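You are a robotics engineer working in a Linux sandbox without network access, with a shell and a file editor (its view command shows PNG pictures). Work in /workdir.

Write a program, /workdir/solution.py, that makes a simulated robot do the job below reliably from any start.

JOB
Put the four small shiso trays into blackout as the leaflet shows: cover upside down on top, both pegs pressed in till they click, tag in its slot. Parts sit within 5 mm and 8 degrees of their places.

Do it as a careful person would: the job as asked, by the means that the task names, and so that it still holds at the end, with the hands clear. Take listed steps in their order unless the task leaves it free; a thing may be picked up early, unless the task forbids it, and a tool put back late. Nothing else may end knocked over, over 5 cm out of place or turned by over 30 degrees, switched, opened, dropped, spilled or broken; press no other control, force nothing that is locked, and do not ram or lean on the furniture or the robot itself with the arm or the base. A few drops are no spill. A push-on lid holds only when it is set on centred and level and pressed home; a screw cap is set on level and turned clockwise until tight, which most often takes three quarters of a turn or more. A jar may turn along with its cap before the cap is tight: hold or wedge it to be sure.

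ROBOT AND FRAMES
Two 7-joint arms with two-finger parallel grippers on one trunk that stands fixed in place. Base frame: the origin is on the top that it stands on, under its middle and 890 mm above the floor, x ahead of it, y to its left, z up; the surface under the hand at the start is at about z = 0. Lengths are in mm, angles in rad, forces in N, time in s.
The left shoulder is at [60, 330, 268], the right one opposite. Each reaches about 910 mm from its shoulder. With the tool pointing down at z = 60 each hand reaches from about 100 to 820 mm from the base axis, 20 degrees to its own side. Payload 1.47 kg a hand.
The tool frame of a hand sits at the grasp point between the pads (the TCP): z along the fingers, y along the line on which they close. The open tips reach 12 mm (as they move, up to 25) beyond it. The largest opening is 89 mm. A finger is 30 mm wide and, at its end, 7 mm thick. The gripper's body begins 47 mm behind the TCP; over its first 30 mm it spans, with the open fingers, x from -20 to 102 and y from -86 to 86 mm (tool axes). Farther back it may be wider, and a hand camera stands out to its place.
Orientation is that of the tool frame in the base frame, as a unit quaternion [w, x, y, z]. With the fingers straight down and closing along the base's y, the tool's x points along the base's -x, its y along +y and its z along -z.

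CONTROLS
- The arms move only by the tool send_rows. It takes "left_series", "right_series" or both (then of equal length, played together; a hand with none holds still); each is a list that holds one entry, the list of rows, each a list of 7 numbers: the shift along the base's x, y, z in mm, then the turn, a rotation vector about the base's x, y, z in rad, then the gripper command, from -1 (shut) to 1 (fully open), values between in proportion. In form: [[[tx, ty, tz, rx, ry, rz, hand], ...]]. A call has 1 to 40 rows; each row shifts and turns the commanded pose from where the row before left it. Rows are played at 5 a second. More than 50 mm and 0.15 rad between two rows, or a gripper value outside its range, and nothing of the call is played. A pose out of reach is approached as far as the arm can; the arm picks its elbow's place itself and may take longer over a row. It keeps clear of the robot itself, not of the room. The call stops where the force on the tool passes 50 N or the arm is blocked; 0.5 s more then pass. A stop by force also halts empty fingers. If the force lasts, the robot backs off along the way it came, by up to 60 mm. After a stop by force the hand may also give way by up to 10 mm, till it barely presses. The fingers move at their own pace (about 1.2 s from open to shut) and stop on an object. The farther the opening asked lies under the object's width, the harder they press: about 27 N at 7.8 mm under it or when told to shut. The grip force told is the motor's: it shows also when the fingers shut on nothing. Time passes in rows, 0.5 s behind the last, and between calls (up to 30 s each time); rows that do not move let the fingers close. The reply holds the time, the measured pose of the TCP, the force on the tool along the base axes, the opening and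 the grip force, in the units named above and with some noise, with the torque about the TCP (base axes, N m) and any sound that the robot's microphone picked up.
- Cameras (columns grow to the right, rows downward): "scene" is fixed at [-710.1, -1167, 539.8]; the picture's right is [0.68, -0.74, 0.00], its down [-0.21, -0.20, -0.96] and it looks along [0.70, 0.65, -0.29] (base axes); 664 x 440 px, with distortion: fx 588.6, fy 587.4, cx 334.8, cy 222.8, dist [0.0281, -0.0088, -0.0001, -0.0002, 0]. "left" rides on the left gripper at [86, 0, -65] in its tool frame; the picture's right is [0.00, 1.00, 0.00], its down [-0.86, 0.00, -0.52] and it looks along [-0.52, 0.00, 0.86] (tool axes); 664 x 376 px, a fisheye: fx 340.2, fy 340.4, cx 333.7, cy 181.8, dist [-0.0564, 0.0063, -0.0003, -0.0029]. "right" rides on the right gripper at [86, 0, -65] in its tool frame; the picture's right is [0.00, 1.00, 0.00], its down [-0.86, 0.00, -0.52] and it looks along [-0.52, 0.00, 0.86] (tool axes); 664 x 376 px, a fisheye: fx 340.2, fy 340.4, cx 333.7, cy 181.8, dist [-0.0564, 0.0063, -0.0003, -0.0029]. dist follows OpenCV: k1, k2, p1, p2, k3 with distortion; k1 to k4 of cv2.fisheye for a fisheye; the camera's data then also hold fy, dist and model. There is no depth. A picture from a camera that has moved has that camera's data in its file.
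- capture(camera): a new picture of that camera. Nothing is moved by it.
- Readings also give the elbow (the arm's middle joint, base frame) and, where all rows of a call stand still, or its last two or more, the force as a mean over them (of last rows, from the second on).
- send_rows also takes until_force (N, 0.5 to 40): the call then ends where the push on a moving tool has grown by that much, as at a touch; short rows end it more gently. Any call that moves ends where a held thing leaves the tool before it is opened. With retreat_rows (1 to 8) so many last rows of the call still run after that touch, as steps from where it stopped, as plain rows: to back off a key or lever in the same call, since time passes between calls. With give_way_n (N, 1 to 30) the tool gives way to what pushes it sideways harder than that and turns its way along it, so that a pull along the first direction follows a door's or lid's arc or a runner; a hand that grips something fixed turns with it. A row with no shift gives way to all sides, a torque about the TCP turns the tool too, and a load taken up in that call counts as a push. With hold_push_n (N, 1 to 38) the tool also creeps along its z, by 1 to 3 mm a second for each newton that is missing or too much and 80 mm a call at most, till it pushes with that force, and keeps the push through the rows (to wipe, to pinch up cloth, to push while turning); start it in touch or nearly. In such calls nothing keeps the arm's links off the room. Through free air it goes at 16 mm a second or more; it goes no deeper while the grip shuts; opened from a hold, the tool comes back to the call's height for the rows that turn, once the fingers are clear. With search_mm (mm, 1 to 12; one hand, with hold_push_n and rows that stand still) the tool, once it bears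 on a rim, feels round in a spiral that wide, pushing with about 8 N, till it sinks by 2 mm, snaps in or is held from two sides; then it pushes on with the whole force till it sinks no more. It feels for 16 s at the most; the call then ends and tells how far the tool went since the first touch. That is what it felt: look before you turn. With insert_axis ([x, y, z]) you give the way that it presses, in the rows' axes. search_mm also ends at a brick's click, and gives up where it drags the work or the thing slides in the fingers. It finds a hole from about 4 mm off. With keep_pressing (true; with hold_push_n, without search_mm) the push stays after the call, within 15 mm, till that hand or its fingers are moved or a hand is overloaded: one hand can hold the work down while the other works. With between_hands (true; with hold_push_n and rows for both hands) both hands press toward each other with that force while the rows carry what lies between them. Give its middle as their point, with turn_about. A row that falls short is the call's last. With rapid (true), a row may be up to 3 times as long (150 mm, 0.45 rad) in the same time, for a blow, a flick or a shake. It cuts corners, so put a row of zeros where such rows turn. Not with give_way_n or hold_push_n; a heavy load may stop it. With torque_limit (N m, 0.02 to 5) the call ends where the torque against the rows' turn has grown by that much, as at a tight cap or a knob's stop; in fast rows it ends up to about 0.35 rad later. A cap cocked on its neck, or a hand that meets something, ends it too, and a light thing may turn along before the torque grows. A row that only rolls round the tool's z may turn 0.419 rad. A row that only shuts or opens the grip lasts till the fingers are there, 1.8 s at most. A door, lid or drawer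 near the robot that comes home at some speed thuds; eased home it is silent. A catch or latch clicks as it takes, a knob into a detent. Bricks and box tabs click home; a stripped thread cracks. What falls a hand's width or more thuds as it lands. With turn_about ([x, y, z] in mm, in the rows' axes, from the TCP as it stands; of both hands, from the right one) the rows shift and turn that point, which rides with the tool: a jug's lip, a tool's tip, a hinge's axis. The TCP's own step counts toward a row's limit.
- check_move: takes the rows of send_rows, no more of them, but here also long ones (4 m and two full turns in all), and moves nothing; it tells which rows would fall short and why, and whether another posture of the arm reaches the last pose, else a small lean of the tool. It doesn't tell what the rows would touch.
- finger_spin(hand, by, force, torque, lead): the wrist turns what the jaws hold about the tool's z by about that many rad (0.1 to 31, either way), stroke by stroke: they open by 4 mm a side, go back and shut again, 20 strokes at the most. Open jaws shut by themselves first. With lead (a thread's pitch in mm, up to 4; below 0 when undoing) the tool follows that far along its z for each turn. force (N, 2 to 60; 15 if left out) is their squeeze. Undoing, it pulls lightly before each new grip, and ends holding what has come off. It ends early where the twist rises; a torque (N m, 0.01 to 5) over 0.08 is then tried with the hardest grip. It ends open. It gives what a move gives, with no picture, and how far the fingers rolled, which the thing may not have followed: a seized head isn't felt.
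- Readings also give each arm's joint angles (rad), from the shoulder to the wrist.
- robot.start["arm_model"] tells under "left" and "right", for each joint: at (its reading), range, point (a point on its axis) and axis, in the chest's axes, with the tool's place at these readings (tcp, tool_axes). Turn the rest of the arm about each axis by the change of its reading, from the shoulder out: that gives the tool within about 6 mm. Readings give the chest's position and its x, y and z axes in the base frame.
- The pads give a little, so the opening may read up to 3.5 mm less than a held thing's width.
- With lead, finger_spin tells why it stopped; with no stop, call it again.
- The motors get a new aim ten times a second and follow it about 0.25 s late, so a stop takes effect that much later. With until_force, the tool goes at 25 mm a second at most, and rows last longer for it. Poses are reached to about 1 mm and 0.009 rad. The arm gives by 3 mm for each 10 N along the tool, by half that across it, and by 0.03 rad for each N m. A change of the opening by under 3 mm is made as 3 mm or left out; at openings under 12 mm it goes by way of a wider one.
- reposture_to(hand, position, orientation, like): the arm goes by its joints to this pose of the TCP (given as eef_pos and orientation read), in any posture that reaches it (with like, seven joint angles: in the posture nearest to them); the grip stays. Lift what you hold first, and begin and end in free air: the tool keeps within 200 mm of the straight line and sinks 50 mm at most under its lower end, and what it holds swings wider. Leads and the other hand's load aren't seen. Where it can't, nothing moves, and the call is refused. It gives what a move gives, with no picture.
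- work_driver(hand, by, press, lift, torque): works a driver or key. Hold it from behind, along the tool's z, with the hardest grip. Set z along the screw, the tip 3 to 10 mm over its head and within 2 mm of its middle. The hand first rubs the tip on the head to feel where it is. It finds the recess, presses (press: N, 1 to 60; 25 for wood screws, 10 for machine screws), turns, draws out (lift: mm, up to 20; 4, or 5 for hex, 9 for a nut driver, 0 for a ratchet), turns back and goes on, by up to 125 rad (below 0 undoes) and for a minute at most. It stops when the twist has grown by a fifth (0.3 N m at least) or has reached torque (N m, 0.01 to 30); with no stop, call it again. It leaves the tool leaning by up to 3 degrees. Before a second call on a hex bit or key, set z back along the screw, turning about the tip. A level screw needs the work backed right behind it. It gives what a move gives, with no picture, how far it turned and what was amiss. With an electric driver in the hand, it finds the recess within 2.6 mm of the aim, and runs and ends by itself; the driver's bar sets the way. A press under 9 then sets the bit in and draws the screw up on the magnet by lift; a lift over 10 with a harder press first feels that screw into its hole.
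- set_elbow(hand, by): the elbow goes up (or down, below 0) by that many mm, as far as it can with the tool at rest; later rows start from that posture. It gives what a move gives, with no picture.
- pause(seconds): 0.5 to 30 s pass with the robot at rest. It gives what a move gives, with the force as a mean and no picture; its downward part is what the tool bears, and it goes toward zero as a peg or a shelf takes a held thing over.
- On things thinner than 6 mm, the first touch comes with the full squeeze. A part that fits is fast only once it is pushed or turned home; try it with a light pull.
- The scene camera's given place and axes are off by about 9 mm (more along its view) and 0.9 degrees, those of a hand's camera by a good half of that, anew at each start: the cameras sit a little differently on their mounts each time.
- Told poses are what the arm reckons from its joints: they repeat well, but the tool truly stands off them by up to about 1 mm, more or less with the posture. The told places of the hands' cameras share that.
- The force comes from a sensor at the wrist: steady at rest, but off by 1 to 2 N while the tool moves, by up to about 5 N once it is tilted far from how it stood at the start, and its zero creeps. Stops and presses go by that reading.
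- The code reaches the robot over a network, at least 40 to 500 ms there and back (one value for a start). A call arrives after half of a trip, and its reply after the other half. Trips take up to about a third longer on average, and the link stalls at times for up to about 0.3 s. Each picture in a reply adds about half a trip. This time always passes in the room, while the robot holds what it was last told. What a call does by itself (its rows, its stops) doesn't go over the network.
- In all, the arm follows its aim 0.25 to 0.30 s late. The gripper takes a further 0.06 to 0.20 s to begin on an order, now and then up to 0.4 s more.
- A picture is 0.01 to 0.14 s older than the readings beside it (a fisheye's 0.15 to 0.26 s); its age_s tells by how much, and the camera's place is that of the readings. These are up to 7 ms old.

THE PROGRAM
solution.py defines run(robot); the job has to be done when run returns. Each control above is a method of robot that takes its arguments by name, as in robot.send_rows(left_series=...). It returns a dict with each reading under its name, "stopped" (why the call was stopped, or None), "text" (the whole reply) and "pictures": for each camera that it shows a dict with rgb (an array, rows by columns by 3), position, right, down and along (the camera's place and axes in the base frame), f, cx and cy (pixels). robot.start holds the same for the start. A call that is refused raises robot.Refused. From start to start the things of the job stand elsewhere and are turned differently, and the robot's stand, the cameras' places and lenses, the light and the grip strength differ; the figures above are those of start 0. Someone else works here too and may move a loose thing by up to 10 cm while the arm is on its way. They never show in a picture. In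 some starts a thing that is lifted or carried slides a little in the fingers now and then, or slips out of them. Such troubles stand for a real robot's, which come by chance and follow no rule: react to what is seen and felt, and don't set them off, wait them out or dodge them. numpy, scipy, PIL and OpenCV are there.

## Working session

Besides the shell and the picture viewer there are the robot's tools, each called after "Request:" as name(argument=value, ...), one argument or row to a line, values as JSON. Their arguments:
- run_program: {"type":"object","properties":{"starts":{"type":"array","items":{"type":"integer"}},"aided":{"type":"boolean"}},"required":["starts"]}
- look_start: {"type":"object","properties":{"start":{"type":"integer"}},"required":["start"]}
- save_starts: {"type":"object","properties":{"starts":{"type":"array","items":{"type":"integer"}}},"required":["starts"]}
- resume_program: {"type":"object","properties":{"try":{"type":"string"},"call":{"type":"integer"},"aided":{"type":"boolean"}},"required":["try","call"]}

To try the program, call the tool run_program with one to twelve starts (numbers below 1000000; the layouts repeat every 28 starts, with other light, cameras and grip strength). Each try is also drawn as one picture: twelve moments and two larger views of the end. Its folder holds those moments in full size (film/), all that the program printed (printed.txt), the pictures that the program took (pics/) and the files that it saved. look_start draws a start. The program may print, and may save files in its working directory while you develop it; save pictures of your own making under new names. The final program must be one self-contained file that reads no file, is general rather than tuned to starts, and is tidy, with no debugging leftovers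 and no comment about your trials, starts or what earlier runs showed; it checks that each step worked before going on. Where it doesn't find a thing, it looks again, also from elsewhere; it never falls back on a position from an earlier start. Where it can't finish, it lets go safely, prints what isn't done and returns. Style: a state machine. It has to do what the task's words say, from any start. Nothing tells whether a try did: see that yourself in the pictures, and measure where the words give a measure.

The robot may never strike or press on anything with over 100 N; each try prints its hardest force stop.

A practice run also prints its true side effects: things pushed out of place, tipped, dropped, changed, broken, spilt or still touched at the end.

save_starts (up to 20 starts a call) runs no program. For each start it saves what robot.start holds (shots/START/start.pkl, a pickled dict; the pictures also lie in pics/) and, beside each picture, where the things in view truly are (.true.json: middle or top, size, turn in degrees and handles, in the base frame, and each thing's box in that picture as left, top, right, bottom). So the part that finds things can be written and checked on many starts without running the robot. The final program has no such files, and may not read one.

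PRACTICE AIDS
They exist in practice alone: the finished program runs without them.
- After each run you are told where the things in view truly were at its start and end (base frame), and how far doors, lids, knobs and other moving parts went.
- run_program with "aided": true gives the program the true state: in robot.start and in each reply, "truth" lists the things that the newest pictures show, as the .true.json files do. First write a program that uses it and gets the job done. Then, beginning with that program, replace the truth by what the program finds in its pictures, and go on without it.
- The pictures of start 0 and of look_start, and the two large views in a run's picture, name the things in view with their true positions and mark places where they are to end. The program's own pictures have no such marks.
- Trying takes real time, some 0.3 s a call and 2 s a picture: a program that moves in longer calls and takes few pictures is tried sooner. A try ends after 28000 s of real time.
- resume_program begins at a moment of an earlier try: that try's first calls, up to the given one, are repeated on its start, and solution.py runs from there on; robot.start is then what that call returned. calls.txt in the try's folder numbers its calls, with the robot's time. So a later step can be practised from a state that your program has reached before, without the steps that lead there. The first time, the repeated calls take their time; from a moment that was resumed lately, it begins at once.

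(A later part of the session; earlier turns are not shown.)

```bash
cd /workdir && cat src/c_parts.py src/f_plans.py
```

```text
# ---------------------------------------------------------------- the parts
# Watering tray ("tray") and cover: origin in the middle of the rim plane, z out of the open side,
# ears along y; the tray's slot lies toward +x. Small tray ("pot"): origin under its middle.
# Peg: origin under the head, z toward the head's top. Tag: origin at the stem's end, x across the plate.

BOARD_TOP = 8.0
TRAY_DEPTH, EAR_END, EAR_WIDTH, EAR_THICK, HOLE, SLOT = 40.0, 147.0, 25.5, 6.0, 134.0, 131.0
SEATS = {"orange": (1, -1), "blue": (1, 1), "purple": (-1, -1), "pink": (-1, 1)}
SEAT_OFFSET, SEAT_DEPTH = 54.8, 34.0
PEGS = ("peg 1", "peg 2")
PIVOT = vec(0, HOLE, -EAR_THICK / 2)
KNOB_WIDTH, HEAD_WIDTH, HEAD_LENGTH, SHANK_LENGTH, STEM_LENGTH = 18.0, 18.0, 18.0, 18.0, 22.5
TURNED_OVER = (np.zeros(3), np.diag([-1.0, 1.0, -1.0]))

COVER_SPHERES = np.array([(x, y, -20, 22) for x in np.linspace(-98, 98, 6) for y in np.linspace(-98, 98, 6)]
                         + [(0, HOLE, -3, 13), (0, -HOLE, -3, 13)])
POT_SPHERES = np.array([(x, y, 20, 20) for x in (-35, 0, 35) for y in (-35, 0, 35)], float)
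PEG_SPHERES = np.array([(0, 0, -12, 6.0)])
TAG_SPHERES = np.array([(0, 0, 5, 5), (0, -14, 36, 10), (0, 14, 36, 10)], float)


def placed(spheres, pose):
    return np.column_stack([spheres[:, :3] @ pose[1].T + pose[0], spheres[:, 3]])


def spun(pose, angle):
    """The pose turned about its own z."""
    return pose[0], pose[1] @ turn(Z * angle)


def fingers_at(tip, along, closing, width):
    """The tool pose that has the finger tips at a point when they are `width` apart."""
    return tip - along * tip_length(width), tool_axes(along, closing)


def ear_grasp(angle, sign, reach=8.0, offset=6.0):
    """Across the round ear at +y; set off the middle of the pads, it lets the cover turn from 35 to -90 degrees.

    At 0 the fingers point along the ear; at positive angles the wrist is on the open side."""
    along, across = -Y * np.cos(angle) - Z * np.sin(angle), Z * np.cos(angle) - Y * np.sin(angle)
    return fingers_at(PIVOT + along * reach + across * offset, along, X * sign, EAR_WIDTH)


def knob_grasp(tilt, sign):
    along = -Z * np.cos(tilt) - X * np.sin(tilt)
    return fingers_at(Z * 56 + along * (8 - 10 * np.sin(tilt)), along, Y * sign, KNOB_WIDTH)


def corner_grasp(corner, tilt, closing, width):
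    """Fingers that lean by `tilt` toward +x, with the lower corner of their ends at a point."""
    along, across = -Z * np.cos(tilt) - X * np.sin(tilt), X * np.cos(tilt) - Z * np.sin(tilt)
    return fingers_at(corner - across * 15, along, closing, width)


def standing_peg_grasp(tilt, sign):
    return corner_grasp(vec(np.interp(tilt / DEG, [0, 45], [15, 5]), 0, 2.5), tilt, Y * sign, HEAD_WIDTH)


def lying_peg_grasp(tilt, sign):
    """Across the head of a peg whose x points up, with the fingers clear of the top under it."""
    return corner_grasp(vec(30 * np.cos(tilt) - 7.2, 0, np.interp(tilt / DEG, [32, 45], [10.5, 13]) - 30 * np.sin(tilt)), tilt, Y * sign, HEAD_WIDTH)


def peg_outline(angle):
    """How far a lying peg reaches either way along a level line at `angle` to its cross direction."""
    reach = np.array([(y, z) for y in (-9, 9) for z in (0, HEAD_LENGTH)] + [(0, -SHANK_LENGTH)]) @ vec(np.cos(angle), np.sin(angle))
    return reach.min(), reach.max()


def peg_pinch(angle, offset, sign):
    """Upright fingers that close on a lying peg along such a line, set off sideways from the middle of its head."""
    closing, side = Y * np.cos(angle) + Z * np.sin(angle), Z * np.cos(angle) - Y * np.sin(angle)
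    return fingers_at(closing * np.mean(peg_outline(angle)) + side * (9 * side[2] + offset) - X * 7.0, -X, closing * sign, HEAD_WIDTH)


def peg_press(tilt, sign):
    """Shut fingers on the head's top."""
    return corner_grasp(vec(0 if tilt else 15, 0, HEAD_LENGTH), tilt, Y * sign, 0)


def tag_grasp(tilt, sign):
    """On the upper half of the plate, which stands clear of the cover's skirt."""
    corner = vec(np.interp(tilt / DEG, [0, 20, 62], [15, 10, -5]), 0, 37.5)
    return compose(level([0, 0, 0], 90 * DEG), corner_grasp(corner, tilt, Y * sign, 3))


def raised(pivot, facing, angle):
    """The cover held at `pivot`, turned by `angle` from open side up; half way its open side looks toward `facing`."""
    ear = -facing * np.cos(angle) + Z * np.sin(angle)
    normal = facing * np.sin(angle) + Z * np.cos(angle)
    axes = np.column_stack([np.cross(ear, normal), ear, normal])
    return pivot - axes @ PIVOT, axes


def stands(pose):
    return pose[1][2, 2] > 0.85


def kind(name):
    return "pot" if name in SEATS else name.split()[0]


SHELL = [((0, 0, -6), (240, 240, 12), 3), ((0, 0, -14), (215, 215, 28), 6), ((0, 0, -20), (209, 209, 40), 6)]
BULK = {"board": [((0, 0, -4), (320, 920, 8), 0), ((-138, 285, 10), (24, 100, 22), 0), ((-138, 400, 13), (20, 32, 26), 0)],
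        "leaflet": [((100, 0, 50), (225, 450, 100), 0), ((115, 0, 90), (190, 450, 180), 0), ((130, 0, 140), (150, 450, 280), 0)],
        "bottle": [((0, 0, 100), (104, 104, 280), 40)],
        "tray": SHELL, "cover": SHELL,
        "pot": [((0, 0, 22), (107, 107, 44), 8), ((0, 0, 50), (18, 18, 26), 4)],
        "peg": [((0, 0, 9), (18, 18, 18), 5), ((0, 0, -9), (8, 8, 18), 3)],
        "tag": [((0, 0, 36), (4, 46, 28), 0)]}


class Scene(dict):
    """The pose of each thing as last seen, and where the parts belong."""

    def floor(self, point, margin=0.0):
        """Height of the top under a point."""
        inside = np.abs((point - self["board"][0]) @ self["board"][1])[:2] < vec(160, 460) + margin
        return BOARD_TOP if inside.all() else 0.0

    def seat(self, colour):
        return compose(self["tray"], level([*vec(*SEATS[colour]) * SEAT_OFFSET, -SEAT_DEPTH], 0))

    def lid(self):
        return compose(self["tray"], TURNED_OVER)

    def hole(self, end):
        """The pose of a peg that is home; its x points away from the tray."""
        return compose(self["tray"], level([0, end * HOLE, EAR_THICK], end * 90 * DEG))

    def rack(self, end):
        """The pose of a peg in one of the two holes of the board's peg rack."""
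        return compose(self["board"], level([-138, 285 + 30 * end, 21], 0))

    def slot(self):
        return compose(self["tray"], level([SLOT, 0, -STEM_LENGTH], 0))

    def obstacles(self, *without):
        """Boxes for all things but the named ones; "ears" names the ears of tray and cover."""
        shapes = [(self[name], box) for name in self if name not in without for box in BULK[kind(name)]]
        if "ears" not in without:
            shapes += [(self[name], ((0, 0, -3), (25, 292, 6), 0)) for name in ("tray", "cover") if name in self and name not in without]
        return [Box(pose[0] + pose[1] @ centre, size, pose[1], radius) for pose, (centre, size, radius) in shapes]


# ---------------------------------------------------------------- planning the steps
# The choice of each option is a function that gives its path for the scene as last seen.

OPENINGS = {"pot": 44, "cover": 40, "peg": 26, "tag": 14}
LOADS = {"pot": POT_SPHERES, "cover": COVER_SPHERES, "peg": PEG_SPHERES, "tag": TAG_SPHERES}
READY, CARRY_HEIGHT, PEG_PROUD = 65.0, 100.0, 8.0
# Pinched by an ear, the cover turns in the fingers under its weight; friction holds it between two angles.
DROOP, HANGING = 64 * DEG, 97 * DEG
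# Pinched deep by upright fingers, it sags by this much and locks.
SAG = 20 * DEG
COVER_HANG, TRIP_OVERLAP = EAR_END + HOLE, 5.0
RAISED, TRIPPED = 6, 11


def option(path_of, penalty, *arguments):
    def choice():
        return path_of(*arguments)
    choice.arguments = arguments
    return choice, choice(), penalty


def visit(tool):
    """Tool poses: ready, at work, withdrawn."""
    return [shifted(tool, Z * READY), tool, shifted(tool, Z * READY)]


def pick_and_place(start, goal, grasp, lift, detour=0.0):
    """Tool poses: ready, grasp, lifted, on the way, over the goal, at the goal, withdrawn."""
    first, last = compose(start, grasp), compose(goal, grasp)
    up, over = (shifted(tool, Z * max(lift - part[0][2], 45)) for tool, part in ((first, start), (last, goal)))
    return [shifted(first, Z * READY), first, up, shifted(between(up, over, 0.5), X * detour), over, last, shifted(last, Z * READY)]


def raising(cover, tilt, lean):
    """Stations (cover, grasp angle) on which its +y ear is lifted round the other one till it hangs.

    The fingers start `tilt` off upright, leaning away from the cover, and end leaning by `lean` toward its open side."""
    up = cover[1][2, 2] > 0
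    foot = cover[0] + cover[1] @ (vec(0, -158, -TRAY_DEPTH) if up else vec(0, -EAR_END, 0))
    chord = cover[0] + cover[1] @ PIVOT - foot
    out, slope = unit(chord * [1, 1, 0]), np.arcsin(unit(chord)[2])
    sense, droop = (1, DROOP) if up else (-1, np.pi - HANGING)
    stations = [(cover, sense * (90 * DEG - tilt))]
    for fraction, rise in ((0.35, 0), (0.7, 0), (1, 0), (1, 1)):
        angle = slope + (droop - slope) * fraction
        pivot = foot + (out * np.cos(angle) + Z * np.sin(angle)) * np.interp(fraction, [0, 1], [np.linalg.norm(chord), COVER_HANG + 12])
        pivot[2] = max(foot[2], BOARD_TOP) + COVER_HANG + 25 if rise else pivot[2]
        stations.append((raised(pivot, -out * sense, angle if up else np.pi - angle), sense * (90 * DEG - tilt - angle)))
    return stations + [(raised(pivot, -out * sense, HANGING), hanging_grasp(lean))]


def hanging_grasp(lean):
    return lean + 90 * DEG - HANGING


def laying(tray, end, lean, tilt):
    """Stations on which the hanging cover trips over the end of one ear of the tray and comes down toward `end`."""
    facing = tray[1][:, 1] * end
    trip, stations = tray[0] - facing * EAR_END, []
    for angle, back in zip(vec(83, 83, 68, 52, 36, 22, 10, 0) * DEG, (22, 0, 0, 0, 0, 0, 0, 0)):
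        length = COVER_HANG - np.interp(angle / DEG, [20, 60], [0, TRIP_OVERLAP])
        pivot = trip + (facing * np.cos(angle) + Z * np.sin(angle)) * length + (Z * np.cos(angle) - facing * np.sin(angle)) * EAR_THICK / 2
        grasp = np.interp(angle / DEG, [0, 83], [tilt - 90 * DEG, hanging_grasp(lean)])
        stations.append((raised(pivot - facing * back, facing, np.pi - angle), grasp))
    return stations


def swing_between(a, b, long_way):
    swing = wrap(bearing(b[1][:, 2]) - bearing(a[1][:, 2]))
    return swing - 2 * np.pi * np.sign(swing) * long_way


def carrying(first, last, long_way, bends, height):
    """Stations between two hanging ones, with the cover's lower end at `height`.

    `bends` has two rows (x, y, turn) by which the way leaves the straight one."""
    (a, angle), (b, _) = first, last
    swing = swing_between(a, b, long_way)
    return [((vec(*(a[0] + (b[0] - a[0]) * f)[:2] + bend[:2], height + EAR_END), turn(Z * (swing * f + bend[2])) @ a[1]), angle)
            for f, bend in zip((0, 1 / 3, 2 / 3, 1), np.pad(bends, ((1, 1), (0, 0))))]


def ear_path(stations, sign):
    poses = [compose(pose, ear_grasp(angle, sign)) for pose, angle in stations]
    return [shifted(poses[0], Z * READY), *poses, shifted(poses[-1], Z * READY)]


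def room_for(spheres, obstacles):
    return min((box.distance(spheres[:, :3]) - spheres[:, 3]).min() for box in obstacles)


def cheapest(plans, count=6):
    return list(itertools.islice(plans, count))


def cost_of(pair):
    return pair[0].cost + pair[1].cost + 0.1 * np.abs(pair[0].exit - pair[1].entry).max()


class Planner:
    """Finds clear paths for each step, cheapest first."""

    def __init__(self, link, scene):
        self.link, self.scene = link, scene
        self.arms = list(link.arms.values())

    def either_arm(self, options, obstacles, opening, guesses=8):
        return sorted((p for arm in self.arms for p in arm.plans(options, obstacles, opening, guesses=guesses)), key=lambda p: p.cost)

    def transfers(self, options, obstacles, opening, load_of):
        """The best ways to carry a part along paths from `pick_and_place`."""
        return cheapest(p for p in self.either_arm(options, obstacles, opening) if p.carries(load_of(p), 2, 4, obstacles))

    def view(self, arm, target, distance, azimuths, obstacles):
        """Ways to bring a hand's camera over a point; the azimuth is the side on which the camera rides."""
        def path(azimuth, tilt):
            axes = turn(Z * azimuth) @ turn(Y * -tilt) @ np.diag([1.0, -1.0, -1.0])
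            return [(target - axes @ (CAMERA_PLACE + distance * CAMERA_AIM), axes)]

        options = [option(path, abs(tilt - 25) / 25, azimuth, tilt * DEG) for azimuth in azimuths for tilt in (0, 12, 25)]
        return arm.plans(options, obstacles, FULL_OPENING, guesses=16)

    def pot(self, colour):
        scene = self.scene

        def path(azimuth, tilt, sign, quarter, detour):
            grasp = compose(level([0, 0, 0], azimuth), knob_grasp(tilt, sign))
            return pick_and_place(scene[colour], spun(scene.seat(colour), quarter), grasp, CARRY_HEIGHT, detour)

        def load_of(plan):
            return placed(POT_SPHERES, compose(inverse(plan.path[1]), scene[colour]))

        twist = yaw_of(scene[colour]) - yaw_of(scene["tray"])
        quarters = [q for q in np.arange(4) * 90 * DEG if abs(wrap(q - twist)) < 130 * DEG]
        for tilts, detours in (([0], [0]), ([0, 25 * DEG], [0, 110]), ([0, 25 * DEG, 40 * DEG], [0, 110, 200])):
            options = [option(path, tilt + detour / 400 + 0.2 * abs(wrap(quarter - twist)), azimuth, tilt, sign, quarter, detour)
                       for azimuth in np.arange(0, 360, 30) * DEG for tilt in tilts for sign in ((1, -1) if tilt else (1,))
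                       for quarter in quarters for detour in detours]
            plans = self.transfers(options, scene.obstacles(colour), OPENINGS["pot"], load_of)
            if plans and (plans[0].cost < 1.6 or len(tilts) > 1):
                break
        return plans

    def lay_downs(self):
        """Each (arm, sign, lean, end, tilt) with which the hanging cover can be laid on the tray."""
        obstacles, found = self.scene.obstacles("ears", "cover"), []
        for arm, sign, lean in itertools.product(self.arms, (1, -1), vec(-20, 5, 30) * DEG):
            options = [((end, tilt), ear_path(laying(self.scene["tray"], end, lean, tilt), sign)[1:], 0)
                       for end in (1, -1) for tilt in (0, 25 * DEG)]
            load = placed(COVER_SPHERES, inverse(ear_grasp(hanging_grasp(lean), sign)))
            ways = {p.choice for p in arm.plans(options, obstacles, OPENINGS["cover"], guesses=20) if p.carries(load, 0, 1, [])}
            found += [(arm, sign, lean, *way) for way in sorted(ways)]
        return found

    def raisings(self, covers, arm, sign, lean):
        """Plans to raise the cover from any of these poses; their choice is (index, half turn, tilt)."""
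        tilts = vec(55, 65) * DEG if covers[0][1][2, 2] > 0 else vec(0, 25) * DEG
        options = [((k, half, tilt), ear_path(raising(spun(cover, half), tilt, lean), sign)[:-1], tilt - tilts[0])
                   for k, cover in enumerate(covers) for half in (0, np.pi) for tilt in tilts]
        return arm.plans(options, self.scene.obstacles("ears", "cover"), OPENINGS["cover"], guesses=20 if len(covers) == 1 else 4)

    def cover(self, lay_downs, rounds=8):
        """Ways to raise the cover by an ear till it hangs, carry it over and lay it down the other way up."""
        scene, rng = self.scene, self.link.rng
        obstacles, hindrances = scene.obstacles("ears", "cover"), scene.obstacles("cover") + ROBOT_STAND

        def stations(lean, half, tilt, end, last_tilt, long_way, bends, height):
            rise, fall = raising(spun(scene["cover"], half), tilt, lean), laying(scene["tray"], end, lean, last_tilt)
            return rise + carrying(rise[-1], fall[0], long_way, bends, height) + fall

        def path(sign, *way):
            return ear_path(stations(*way), sign)

        def free(poses):
            swept = [placed(COVER_SPHERES, between(a, b, f)) for a, b in zip(poses, poses[1:]) for f in np.linspace(0, 1, 5)]
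            return room_for(np.vstack(swept), hindrances) > 0

        def clear_of_arms(plan):
            sign, lean = plan.choice.arguments[:2]
            return plan.carries(placed(COVER_SPHERES, inverse(ear_grasp(hanging_grasp(lean), sign))), RAISED, TRIPPED, [])

        ends = []
        for grip, falls in itertools.groupby(lay_downs, lambda way: way[:3]):
            rises = sorted({p.choice[1:] for p in self.raisings([scene["cover"]], *grip)})
            ends += [(*grip, *rise, *fall[3:]) for fall in falls for rise in rises]
        plans = []
        for attempt in range(rounds if ends else 0):
            bends = (rng.normal(0, 1, (2, 3)) * vec(70, 50, 0.4) + vec(30, 0, 0)) * (attempt % 4 > 0)
            options = {arm: [] for arm in self.arms}
            for (arm, sign, *way), long_way in itertools.product(ends, (False, True)):
                for height in (40, 100):
                    poses = [pose for pose, _ in stations(*way, long_way, bends, height)[RAISED - 1:TRIPPED]]
                    swing = abs(swing_between(poses[0], poses[-1], long_way))
                    if swing < 4.8 and free(poses[:-1]):
                        length = sum(np.linalg.norm(a[0] - b[0]) for a, b in zip(poses, poses[1:]))
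                        options[arm].append(option(path, swing / 5 + length / 800 + (way[2] + way[4] - 1) * 1.2, sign, *way, long_way, bends, height))
                        break
            for arm in self.arms:
                plans += cheapest(filter(clear_of_arms, arm.plans(options[arm], obstacles, OPENINGS["cover"])), 2)
            if plans and min(p.cost for p in plans) < 2.8 + 0.15 * attempt:
                break
        return sorted(plans, key=lambda p: p.cost)

    def free_spots(self, name, xs, yaws, room):
        """Poses on the board with room to spare for a part that lies as it does now."""
        scene, part = self.scene, self.scene[name]
        height = BOARD_TOP + (TRAY_DEPTH if name == "cover" else HEAD_WIDTH / 2)
        axes = np.eye(3) if name == "cover" else np.column_stack([Z, -Y, X])
        spots = [compose(scene["board"], (vec(x, y, height - BOARD_TOP), turn(Z * yaw) @ axes))
                 for x in xs for y in np.arange(-420, 421, 60) for yaw in yaws]
        others = scene.obstacles(name, "board") + scene.obstacles(*(n for n in scene if n != "board"))[1:]
        return [spot for spot in spots if room_for(placed(LOADS[kind(name)], spot), others) > room
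                and np.linalg.norm(spot[0] - part[0]) + 100 * np.linalg.norm(rotvec(spot[1] @ part[1].T)) > 25]

    def cover_shift(self, lay_downs):
        """Ways to carry the cover, open side up, to a place from which it can be laid on the tray."""
        scene, now = self.scene, self.scene["cover"]
        spots = self.free_spots("cover", (-20, 30), np.arange(0, 180, 22.5) * DEG, 12)
        ease = {}
        for grip in {way[:3] for way in lay_downs} if spots else ():
            for p in self.raisings(spots, *grip):
                ease[p.choice[0]] = min(p.cost, ease.get(p.choice[0], np.inf))

        def path(k, half, goal_half, sign, lift):
            grasp = ear_grasp(90 * DEG, sign, 11, -3.5)
            return pick_and_place(spun(scene["cover"], half), spun(spots[k], goal_half), grasp, lift)

        def load_of(plan):
            held = inverse(ear_grasp(90 * DEG, plan.choice.arguments[3], 11, -3.5))
            sagging = compose(held, (PIVOT - turn(X * SAG) @ PIVOT, turn(X * SAG)))
            return np.vstack([placed(COVER_SPHERES, held), placed(COVER_SPHERES, sagging)])

        best = sorted(ease, key=lambda k: ease[k] + np.linalg.norm(spots[k][0] - now[0]) / 500)
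        for k in best[:14]:
            options = [option(path, abs(wrap(yaw_of(now) + half - yaw_of(spots[k]) - goal_half)) / 3 + lift / 200, k, half, goal_half, sign, lift)
                       for half in (0, np.pi) for goal_half in (0, np.pi) for sign in (1, -1) for lift in (170, 235)]
            plans = self.transfers(options, scene.obstacles("ears", "cover"), OPENINGS["cover"], load_of)
            if plans and Planner(self.link, Scene(scene, cover=spots[k])).cover(lay_downs, 4):
                return plans
        return []

    def fetch_and_set(self, name, goal, grasps, pick_turns, place_turns, opening):
        """Pairs of plans that take a small part and set it at `goal()`; the arm may change its posture in between.

        `grasps` are pairs (grasp, penalty); the turns are pairs (angle about the part's z, penalty)."""
        def fetch(k, angle):
            return visit(compose(spun(self.scene[name], angle), grasps[k][0]))

        def deliver(k, angle):
            return visit(compose(spun(goal(), angle), grasps[k][0]))

        obstacles, pairs = self.scene.obstacles(name, "ears"), []
        for arm in self.arms:
            options = [option(fetch, cost + grasps[k][1], k, angle) for k in range(len(grasps)) for angle, cost in pick_turns]
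            picks = arm.plans(options, obstacles, opening)
            for k in {p.choice.arguments[0] for p in picks}:
                places = arm.plans([option(deliver, cost, k, angle) for angle, cost in place_turns], obstacles, opening)
                pairs += itertools.product(cheapest((p for p in picks if p.choice.arguments[0] == k), 3), cheapest(places, 3))
        return sorted(pairs, key=cost_of)

    def peg(self, name, goal):
        """Ways to stand a peg in the hole where it would have the pose `goal()`."""
        if stands(self.scene[name]):
            grasps = [(standing_peg_grasp(tilt * DEG, sign), tilt / 30) for tilt in (0, 22, 45) for sign in (1, -1)]
            pick_turns = [(angle * DEG, 0) for angle in range(0, 360, 30)]
        else:
            grasps, pick_turns = [(lying_peg_grasp(tilt * DEG, sign), 0) for tilt in (32, 45) for sign in (1, -1)], [(0, 0)]
        place_turns = [(angle * DEG, abs(angle) / 80) for angle in range(-120, 121, 20)]
        return self.fetch_and_set(name, lambda: shifted(goal(), Z * PEG_PROUD), grasps, pick_turns, place_turns, OPENINGS["peg"])

    def peg_shift(self, name, goal):
        """Ways to move a lying peg to a place from which it can be stood at `goal()`."""
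        spots = self.free_spots(name, (-50, 30), np.arange(0, 360, 90) * DEG, 70)
        for spot in sorted(spots, key=lambda spot: np.linalg.norm(spot[0] - goal()[0]))[:40]:
            onward = Planner(self.link, Scene(self.scene, **{name: spot})).peg(name, goal)
            if not onward or onward[0][0].cost > 1.0:
                continue
            pairs = []
            for angle in vec(0, 90, 20, -20, 75, 105, 40, -40) * DEG:
                grasps = [(peg_pinch(angle, offset, sign), abs(offset) / 25 + abs(np.sin(2 * angle)))
                          for offset in (0, -6, 6, -11, 11) for sign in (1, -1)]
                pairs += self.fetch_and_set(name, lambda spot=spot: spot, grasps, [(0, 0)], [(0, 0)], np.ptp(peg_outline(angle)) + 8)
                if pairs and min(map(cost_of, pairs)) < 3.2:
                    break
            return sorted(pairs, key=cost_of)
        return []

    def press(self, name, end):
        """Ways to press on the head of a peg that stands in its hole."""
        def path(azimuth, tilt, sign):
            return visit(compose(spun(self.scene.hole(end), azimuth), peg_press(tilt, sign)))

        options = [option(path, tilt / 15, azimuth * DEG, tilt * DEG, sign)
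                   for azimuth in range(-120, 121, 30) for tilt in (0, 20, 40) for sign in (1, -1)]
        return cheapest(self.either_arm(options, self.scene.obstacles(name), 0))

    def tag(self):
        grasps = [(tag_grasp(tilt * DEG, sign), tilt / 40) for tilt in (0, 20, 35, 50) for sign in (1, -1)]
        turns = [(0, 0), (np.pi, 0)]
        return self.fetch_and_set("tag", self.scene.slot, grasps, turns, turns, OPENINGS["tag"])
```

```bash
cd /workdir; echo ------; cat tools/dev.py; echo ------; cat tools/exp_base.py; echo -----; cat tools/off.py; echo -----; cat /tmp/t5.py; echo ----; cat tools/mk.sh; echo; cat tools/cam.py; cat tools/cm.py
```

```text
------


# ---- dev helpers
import pickle, time
np.set_printoptions(suppress=True,precision=2,linewidth=200)
def truth(link,name):
    return [t for t in link.readings['truth'] if name in t['name'] and 'trigger' not in t['name']]
def tshow(link,*names):
    for n in names:
        for a in truth(link,n): print('   TRUE',a['name'],a['centre'],a['yaw'],a['tilt'],a['foot_top_z'])
def show(arm,tag=''):
    r=arm.link.readings;h=arm.side
    snd=[l for l in r['text'].split('\n') if 'sound' in l or 'click' in l or 'thud' in l]
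    print(tag,h,r['t'],r[h+'_eef_pos'],r['stopped'],'F',r[h+'_wrist_force'],'M',r[h+'_moment'],'w',r[h+'_gripper_width'],r[h+'_finger_force'],'q',np.round(r[h+'_joint angles'],2).tolist(),snd)
_n=[0]
def snap(link,cam,name=None):
    link.call('pause',seconds=.5)
    r=link.robot.capture(camera=cam); r['state']=link.readings; _n[0]+=1
    pickle.dump(r,open(f'cap_{name or _n[0]}.pkl','wb'))
    if 'truth' in r: link.readings=dict(link.readings,truth=r['truth'])
    return r
def true_pose(t,flipped=False):
    n,c,y=t['name'],np.array(t['centre'],float),t['yaw']*DEG
    if 'watering' in n: return level(c-heading(y-90*DEG)*9+Z*20,y-90*DEG)
    if 'cover' in n: return compose(level(c-Z*20,y-90*DEG),TURNED_OVER) if t['tilt']>90 or flipped else level(c+Z*20,y-90*DEG)
    if 'shiso' in n: return level([c[0],c[1],c[2]-31.5],y)
    if 'tag' in n: return level(c-Z*25,y-90*DEG)
    if 'board' in n: return level([c[0],c[1],8],y+90*DEG)
    if 'leaflet' in n: return level((c-heading(y+90*DEG)*97)*[1,1,0],y+90*DEG)
    if 'bottle' in n: return level(c*[1,1,0],0)
    if 'peg' in n:
        if t['tilt']<30: return level(c,y)
        a=heading(y+90*DEG); return c,np.column_stack([Z,np.cross(a,Z),a])
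def true_scene(link):
    s=Scene(); T=lambda n:truth(link,n)
    for k,n in (('tray','watering'),('cover','cover'),('tag','crop tag'),('board','board')): s[k]=true_pose(T(n)[0])
    s.update(zip(PEGS,[true_pose(t) for t in T('rim peg')]))
    s.update(zip(('pink','purple','orange','blue'),sorted([true_pose(t) for t in T('shiso')],key=lambda p:(p[0][0]>380,p[0][1]))))
    s['leaflet']=true_pose(T('leaflet')[0]); s['bottle']=true_pose(T('bottle')[0])
    return s
------
def see(link,s,arm,name,tag=None):
    snap(link,arm.side,tag)
    def near(n,old,**k):
        c=[true_pose(t,**k) for t in truth(link,n)]
        return min(c,key=lambda p:np.linalg.norm(p[0]-old[0])) if c else old
    def branch(new,old,per):
        d=rotvec(new[1].T@old[1])[2]; return spun(new,np.round(d/per)*per)
    if name in SEATS: s.pots[name]=branch(near('shiso',s.pots[name]),s.pots[name],np.pi/2)
    elif name=='tray': s.tray=near('watering',s.tray)
    elif name=='cover': s.cover=branch(near('cover',s.cover,flipped=s.cover[1][2,2]<0),s.cover,np.pi)
    elif name=='tag': s.tag=branch(near('crop tag',s.tag),s.tag,np.pi)
def park(arm,s): arm.reposture(arm.home,s.obstacles())
def enter(p,s,opening,obs):
    if abs(p.arm.asked-opening)>3: p.arm.grip(opening)
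    p.arm.reposture(p.entry,obs); p.arm.move(p.path[0])
def pots(link,s,P):
    for col in SEATS:
      for attempt in range(3):
        try:
            p=P.pot(col)[0]; a=p.arm; park(a.other,s); enter(p,s,44,s.obstacles())
            see(link,s,a,col,col+'0'); path=p.choice()
            t=a.feel(path[1],6,step=5); a.grip(0); show(a,'grip')
            a.move(path[2],step=25); a.move(*path[3:5]); snap(link,a.side,col+'2')
            a.move(shifted(path[5],Z*13),step=20,exact=True); t=a.feel(shifted(path[5],-Z*3),3,step=2); print(col,'final',t,a.pose[0]-path[5][0],a.force)
            a.grip(44); a.move(path[6]); s.pots[col]=s.seat(col); see(link,s,a,col,col+'3'); break
        except Slipped as e:
            print('SLIP',e); a.grip(44); a.move(shifted(a.pose,Z*30)); see(link,s,a,col,col+'s')
    tshow(link,'shiso','watering')
def cover(link,s,P):
    for attempt in range(3):
        try:
            p=P.cover()[0]; a=p.arm; print(a.side,p.choice.arguments); park(a.other,s); enter(p,s,40,s.obstacles())
            see(link,s,a,'cover','c0'); path=p.choice()
            t=a.feel(path[1],5,step=5); show(a,f'down {t}'); a.grip(0); show(a,'grip')
            a.move(*path[2:RAISED+1],step=20,angle=.08); snap(link,a.side,'c1'); show(a,'hang'); tshow(link,'cover')
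            a.move(*path[RAISED+1:TRIPPED],step=25,angle=.1); snap(link,a.side,'c2'); show(a,'over'); tshow(link,'cover')
            t=a.feel(shifted(path[TRIPPED],-Z*50),3,step=5); show(a,f'low {t} {a.pose[0]-path[TRIPPED][0]}'); a.move(path[TRIPPED])
            for k in range(TRIPPED+1,len(path)-2):
                a.move(path[k],step=15,angle=.06); snap(link,a.side,f'c{k}'); show(a,f'k{k}'); tshow(link,'cover','watering')
            a.move(between(path[-3],path[-2],.8),step=15); t=a.feel(shifted(path[-2],-Z*3),4,step=2); show(a,f'touch {t} {path[-2][0]}')
            a.grip(40); a.move(path[-1]); s.cover=s.lid(); see(link,s,a,'cover','c20'); tshow(link,'cover','watering'); print('tray',s.tray[0]); return
        except Slipped as e:
            print('SLIP',e); a.grip(40); a.move(shifted(a.pose,Z*30)); see(link,s,a,'cover','cs'); tshow(link,'cover')
def resumed(robot,k,pots=True,cover=False):
    link=Link(robot)
    st=pickle.loads(__import__('base64').b64decode(SCENES[k])); keep=link.readings
    link.readings=dict(keep,truth=st); s=true_scene(link); link.readings=keep
    set_homes(link,s.obstacles())
    for a in link.arms.values(): a.asked=a.opening
    if pots:
        for col in SEATS: s.pots[col]=s.seat(col)
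    if cover: s.cover=s.lid()
    return link,s,Planner(link,s)
-----
"""offline helpers: library + mock robot"""
import glob,pickle,json
src=''.join(open(f).read() for f in sorted(glob.glob('/workdir/src/[a-y]_*.py')))
exec(src+open('/workdir/tools/dev.py').read())
np.set_printoptions(suppress=True,precision=2,linewidth=200)
class Mock:
    class Refused(Exception): pass
    def __init__(s,k):
        s.start=pickle.load(open(f'/workdir/shots/{k}/start.pkl','rb'))
        T={}
        for f in glob.glob(f'/workdir/shots/{k}/pics/*.true.json'):
            j=json.load(open(f))
            for t in (j if isinstance(j,list) else j['things']): T[(t['name'],tuple(t['centre']))]=t
        s.start['truth']=list(T.values())
-----
exec(open('/workdir/tools/off.py').read())
import sys
def c(ps): return f'{ps[0].arm.side[0]}{ps[0].cost:.1f}' if ps else 'NONE'
def c2(ps): return f'{ps[0][0].arm.side[0]}{ps[0][0].cost+ps[0][1].cost:.1f}k{ps[0][0].choice.arguments[0]}s{ps[0][1].choice.arguments[1]/DEG:.0f}' if ps else 'NONE'
what=sys.argv[1]
for k in map(int,sys.argv[2:]):
    t0=time.process_time()
    link=Link(Mock(k)); s=true_scene(link); P=Planner(link,s)
    for a in link.arms.values(): link.readings=dict(link.readings,**{a.side+'_joint angles':PARKED})
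    out=[]
    for col in SEATS:
        if 'p' in what: out.append(c(P.pot(col)))
        s[col]=s.seat(col)
    if 'c' in what:
        ld=P.lay_downs(); r=P.cover(ld); out.append(f"lay {''.join(sorted({w[0].side[0] for w in ld}))}{len(ld)} cover "+c(r))
        if not r:
            r=P.cover_shift(ld); out.append('shift '+c(r)+(f' {r[0].path[5][0]} {r[0].choice.arguments}' if r else ''))
    s['cover']=s.lid()
    if 's' in what:
        for n in PEGS:
            o=[]
            for e in (1,-1):
                o.append(c2(P.peg(n,lambda:s.hole(e))))
            if not stands(s[n]):
                free=[e for e in (1,-1) if all(np.linalg.norm(s[m][0]-s.rack(e)[0])>10 for m in PEGS)][0]
                o.append('rack '+c2(P.peg(n,lambda:s.rack(free)))); r=P.peg_shift(n,lambda:s.rack(free)); o.append('shift '+c2(r)+(f' o{r[0][0].opening:.0f}' if r else ''))
                Q=Planner(link,Scene(s,**{n:s.rack(free)})); o.append('then '+'/'.join(c2(Q.peg(n,lambda:s.hole(e))) for e in (1,-1)))
            out.append('\n    '+('S' if stands(s[n]) else 'L')+':'+' '.join(o))
        s.update(zip(PEGS,[s.hole(1),s.hole(-1)]))
        out.append('\n    press '+c(P.press(PEGS[0],1))+' '+c(P.press(PEGS[1],-1))); out.append('tag '+c2(P.tag()))
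    print(k,*out,f't {time.process_time()-t0:.0f}',flush=True)
----
#!/bin/bash
# dev build: src + dev helpers + exp.py
cd /workdir; cat src/[a-y]_*.py tools/dev.py ${1:-exp.py} > solution.py; python3 -c "import ast;ast.parse(open('solution.py').read())"

import numpy as np, cv2
def project(p,P):
    P=np.asarray(P,float)-np.asarray(p['position'])
    M=np.array([p['right'],p['down'],p['along']])
    q=P@M.T
    d=p['dist']
    if p['model']=='fisheye':
        r=np.hypot(q[...,0],q[...,1])+1e-12
        th=np.arctan2(r,q[...,2]); t2=th*th
        td=th*(1+t2*(d[0]+t2*(d[1]+t2*(d[2]+t2*d[3]))))
        x,y=q[...,0]/r*td,q[...,1]/r*td
    else:
        x,y=q[...,0]/q[...,2],q[...,1]/q[...,2]; r2=x*x+y*y
        k=1+r2*(d[0]+r2*(d[1]+r2*d[4]))
        x,y=x*k+2*d[2]*x*y+d[3]*(r2+2*x*x),y*k+d[2]*(r2+2*y*y)+2*d[3]*x*y
    return np.stack([p['f']*x+p['cx'],p['fy']*y+p['cy']],-1)
def plane(p,o,u,v,w,h,res):
    a=(np.arange(int(w/res))+.5)*res-w/2; b=(np.arange(int(h/res))+.5)*res-h/2
    P=np.asarray(o,float)+a[None,:,None]*np.asarray(u,float)+b[:,None,None]*np.asarray(v,float)
    m=project(p,P).astype(np.float32)
    return cv2.remap(p['rgb'],m[...,0],m[...,1],cv2.INTER_CUBIC)
def top(p,x,y,z,w,h,res): return plane(p,[x,y,z],[0,-1,0],[-1,0,0],w,h,res)
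import sys,pickle
from PIL import Image, ImageDraw
# usage: cm.py out cols scale run names...
out,cols,sc,run=sys.argv[1],int(sys.argv[2]),float(sys.argv[3]),sys.argv[4]
import glob
run=glob.glob(f'runs/{run}*')[0]
ims=[]
for n in sys.argv[5:]:
    try: r=pickle.load(open(f'{run}/cap_{n}.pkl','rb'))
    except FileNotFoundError: continue
    c,p=list(r['pictures'].items())[0]
    im=Image.fromarray(p['rgb'])
    if c!='scene': im=im.rotate(180)
    im=im.resize((int(im.width*sc),int(im.height*sc)),Image.LANCZOS)
    ImageDraw.Draw(im).text((3,3),n,fill=(255,255,0)); ims.append(im)
w=max(i.width for i in ims);h=max(i.height for i in ims)
W=Image.new('RGB',(w*cols,h*((len(ims)+cols-1)//cols)))
for i,im in enumerate(ims): W.paste(im,(w*(i%cols),h*(i//cols)))
W.save(out)
```

```bash
cd /workdir && cat /tmp/e8.py; echo -----; cat exp.py; ls /tmp/*.py; ls runs view
```

```text
def peg(link,s,P,n,end):
    p=P.peg(n,end)[0]; a=p.arm; print(a.side,p.choice.arguments); park(a.other,s); enter(p,s,32,s.obstacles())
    snap(link,a.side,f'p{n}0'); path=p.choice()
    t=a.feel(path[1],5,step=5); a.grip(0); show(a,'grip')
    a.move(path[2],step=15); a.move(*path[3:5]); snap(link,a.side,f'p{n}1'); tshow(link,'peg')
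    home=shifted(path[5],-Z*4)
    a.move(shifted(home,Z*24),step=15,exact=True); snap(link,a.side,f'p{n}2')
    for f in ((9,12,14,16) if n==0 else (15,)):
        t=a.feel(shifted(home,-Z*12),f,step=1.5); show(a,f'press {f} {t} {a.pose[0]-home[0]}')
        if a.pose[0][2]-home[0][2]<1: break
    snap(link,a.side,f'p{n}3'); tshow(link,'peg','cover','watering')
    t=a.feel(shifted(a.pose,Z*6),3,step=1); show(a,f'pull {t} {a.pose[0]-home[0]}')
    snap(link,a.side,f'p{n}5'); tshow(link,'peg','cover','watering')
    t=a.feel(shifted(home,-Z*12),12,step=1.5); show(a,f'press again {t} {a.pose[0]-home[0]}')
    a.grip(32); a.move(path[6]); snap(link,a.side,f'p{n}4'); tshow(link,'peg','cover','watering'); s.pegs[n]=s.hole(end)
def squeeze(link,s,P,end):
    lid=spun(s.lid(),0 if end>0 else np.pi)
    def path(sign):
        t=compose(lid,ear_grasp(-90*DEG,sign,9)); return [shifted(t,Z*60),t]
    p=P.either_arm([option(path,0,sg) for sg in (1,-1)],s.obstacles(*EARS),46,20)[0]; a=p.arm; park(a.other,s); enter(p,s,46,s.obstacles())
    snap(link,a.side,f's{end}0'); t=a.feel(p.path[1],4,step=5); show(a,f'down {t}'); a.grip(0); show(a,'squeeze'); a.grip(46); a.move(p.path[0]); snap(link,a.side,f's{end}1'); tshow(link,'cover','watering')
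def tag(link,s,P):
    p=P.tag()[0]; a=p.arm; print(a.side,p.choice.arguments); park(a.other,s); enter(p,s,20,s.obstacles())
    snap(link,a.side,'t0'); path=p.choice()
    t=a.feel(path[1],5,step=5); a.grip(0); show(a,'grip')
    a.move(path[2],step=15); a.move(*path[3:5]); snap(link,a.side,'t1'); tshow(link,'crop tag')
    home=path[5]
    a.move(shifted(home,Z*30),step=15,exact=True); snap(link,a.side,'t2')
    for f in (3,6,10):
        t=a.feel(shifted(home,-Z*12),f,step=1.5); show(a,f'press {f} {t} {a.pose[0]-home[0]}')
    a.grip(20); a.move(path[6]); snap(link,a.side,'t4'); tshow(link,'crop tag','cover','watering')
def run(robot):
    link,s,P=resumed(robot,3,cover=True)
    oc=link.call
    def call(name,**k):
        r=oc(name,**k); snd=[l for l in r['text'].split('\n') if not l.startswith(('left_','right_','t:','chest','stopped in'))]
        if snd: print('EXTRA',snd)
        return r
    link.call=call
    squeeze(link,s,P,1); squeeze(link,s,P,-1)
    peg(link,s,P,0,1); peg(link,s,P,1,-1); tag(link,s,P)
    for a in link.arms.values(): park(a,s)
    snap(link,'scene','end')
-----
def see(link,s,arm,name,tag=None):
    snap(link,arm.side,tag)
    def near(n,old,**k):
        c=[true_pose(t,**k) for t in truth(link,n)]
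        return min(c,key=lambda p:np.linalg.norm(p[0]-old[0])) if c else old
    def branch(new,old,per):
        d=rotvec(new[1].T@old[1])[2]; return spun(new,np.round(d/per)*per)
    if name in SEATS: s.pots[name]=branch(near('shiso',s.pots[name]),s.pots[name],np.pi/2)
    elif name=='tray': s.tray=near('watering',s.tray)
    elif name=='cover': s.cover=branch(near('cover',s.cover,flipped=s.cover[1][2,2]<0),s.cover,np.pi)
    elif name=='tag': s.tag=branch(near('crop tag',s.tag),s.tag,np.pi)
def park(arm,s): arm.reposture(arm.home,s.obstacles())
def enter(p,s,opening,obs):
    if abs(p.arm.asked-opening)>3: p.arm.grip(opening)
    p.arm.reposture(p.entry,obs); p.arm.move(p.path[0])
def pots(link,s,P):
    for col in SEATS:
      for attempt in range(3):
        try:
            p=P.pot(col)[0]; a=p.arm; park(a.other,s); enter(p,s,44,s.obstacles())
            see(link,s,a,col,col+'0'); path=p.choice()
            t=a.feel(path[1],6,step=5); a.grip(0); show(a,'grip')
            a.move(path[2],step=25); a.move(*path[3:5]); snap(link,a.side,col+'2')
            a.move(shifted(path[5],Z*13),step=20,exact=True); t=a.feel(shifted(path[5],-Z*3),3,step=2); print(col,'final',t,a.pose[0]-path[5][0],a.force)
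            a.grip(44); a.move(path[6]); s.pots[col]=s.seat(col); see(link,s,a,col,col+'3'); break
        except Slipped as e:
            print('SLIP',e); a.grip(44); a.move(shifted(a.pose,Z*30)); see(link,s,a,col,col+'s')
    tshow(link,'shiso','watering')
def cover(link,s,P):
    for attempt in range(3):
        try:
            p=P.cover()[0]; a=p.arm; print(a.side,p.choice.arguments); park(a.other,s); enter(p,s,40,s.obstacles())
            see(link,s,a,'cover','c0'); path=p.choice()
            t=a.feel(path[1],5,step=5); show(a,f'down {t}'); a.grip(0); show(a,'grip')
            a.move(*path[2:RAISED+1],step=20,angle=.08); snap(link,a.side,'c1'); show(a,'hang'); tshow(link,'cover')
            a.move(*path[RAISED+1:TRIPPED],step=25,angle=.1); snap(link,a.side,'c2'); show(a,'over'); tshow(link,'cover')
            t=a.feel(shifted(path[TRIPPED],-Z*50),3,step=5); show(a,f'low {t} {a.pose[0]-path[TRIPPED][0]}'); a.move(path[TRIPPED])
            for k in range(TRIPPED+1,len(path)-2):
                a.move(path[k],step=15,angle=.06); snap(link,a.side,f'c{k}'); show(a,f'k{k}'); tshow(link,'cover','watering')
            a.move(between(path[-3],path[-2],.8),step=15); t=a.feel(shifted(path[-2],-Z*3),4,step=2); show(a,f'touch {t} {path[-2][0]}')
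            a.grip(40); a.move(path[-1]); s.cover=s.lid(); see(link,s,a,'cover','c20'); tshow(link,'cover','watering'); print('tray',s.tray[0]); return
        except Slipped as e:
            print('SLIP',e); a.grip(40); a.move(shifted(a.pose,Z*30)); see(link,s,a,'cover','cs'); tshow(link,'cover')
def resumed(robot,k,pots=True,cover=False):
    link=Link(robot)
    st=pickle.loads(__import__('base64').b64decode(SCENES[k])); keep=link.readings
    link.readings=dict(keep,truth=st); s=true_scene(link); link.readings=keep
    set_homes(link,s.obstacles())
    for a in link.arms.values(): a.asked=a.opening
    if pots:
        for col in SEATS: s.pots[col]=s.seat(col)
    if cover: s.cover=s.lid()
    return link,s,Planner(link,s)
def run(robot):
    link=Link(robot); s=true_scene(link); obs=s.obstacles(); set_homes(link,obs)
    L,R=link.arms['left'],link.arms['right']
    for a in (L,R): park(a,s)
    out=[]
    def probe(a,poses):
        rows=[a.row(p,q) for p,q in zip([a.pose,*poses],poses)]
        r=robot.check_move(**{a.side+'_series':[rows]})
        return r
    first=True
    for lj in (None,0.0,0.8):
        if lj is not None:
            q=np.array([lj,-.35,0,2.1,0,1.35,0]); 
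            if lj==0: q=np.array([0.5,-.35,0,2.1,0,1.35,0])
            if lj==0.8: q=np.array([1.3,-.35,0,2.1,0,1.35,0])
            if lj==1.6: q=np.array([2.1,-.35,0,2.1,0,1.35,0])
            L.reposture(q,obs)
        for yaw in (0,90,-90):
            ps=R.plans([(0,[(vec(330,-100,300),pointing_down(yaw*DEG))],0)],obs,89,L.body(),guesses=40)
            if not ps: continue
            p=ps[0]
            R.reposture(p.entry,obs); R.grip(20)
            for z in (60,130,220):
                for b in (-10,-45,-75):
                    st=L.chain.base*[1,1,0]+heading(b*DEG)*300+Z*z; en=L.chain.base*[1,1,0]+heading(b*DEG)*60+Z*z
                    poses=[(st,p.path[0][1]),(en,p.path[0][1])]
                    r=probe(R,poses)
                    if first: print(r.keys(),r['text']); first=False
                    out.append(dict(kind='other',ql=L.posture,qr=R.posture,poses=poses,start=R.pose,text=r['text'],w=R.opening))
            R.grip(89); park(R,s)
    park(R,s); pickle.dump(out,open("probe.pkl","wb"))
    for tilt,az in ((0,0),(25,0),(45,0),(40,-90),(60,-90)):
      for sg in (1,-1):
        along=-Z*np.cos(tilt*DEG)-heading(az*DEG)*np.sin(tilt*DEG); rot=tool_axes(along,heading(az*DEG+90*DEG)*sg)
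        ps=L.plans([(0,[(vec(330,250,200),rot)],0)],obs,89,R.body(),guesses=60)
        if not ps: continue
        try: L.reposture(ps[0].entry,obs); L.grip(20)
        except Trouble as e: print(tilt,az,sg,e); continue
        for z in (70,130):
            for b in (0,-30,-60):
                st=L.chain.base*[1,1,0]+heading(b*DEG)*280+Z*z; en=L.chain.base*[1,1,0]+heading(b*DEG)*60+Z*z
                poses=[(st,rot),(en,rot)]
                r=probe(L,poses); out.append(dict(kind='self',ql=L.posture,qr=R.posture,poses=poses,start=L.pose,text=r['text'],w=L.opening,tilt=(tilt,az,sg)))
        L.grip(89)
        pickle.dump(out,open('probe.pkl','wb'))
/tmp/e1.py
/tmp/e2.py
/tmp/e3.py
/tmp/e4.py
/tmp/e5.py
/tmp/e6.py
/tmp/e7.py
/tmp/e8.py
/tmp/e9.py
/tmp/l1.py
/tmp/l2.py
/tmp/l3.py
/tmp/l4.py
/tmp/p1.py
/tmp/scenes.py
/tmp/t1.py
/tmp/t2.py
/tmp/t3.py
/tmp/t4.py
/tmp/t5.py
/tmp/t6.py
/tmp/t7.py
runs:
003_start4
004_start0
005_start0
006_start0
007_start3
008_start3
009_start3
010_start3
011_start3
012_start3
013_start3
014_start3
015_start3
016_start3
017_start3
018_start3
019_start3
020_start3
021_start3
022_start3
023_start3
024_start3
025_start3
026_start3

view:
a.png
b.png
c.png
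e.png
m.png
s0_left.png
s0_right.png
s0_scene.png
scenes0.png
scenes18.png
scenes27.png
scenes9.png
x_right0.npy
```

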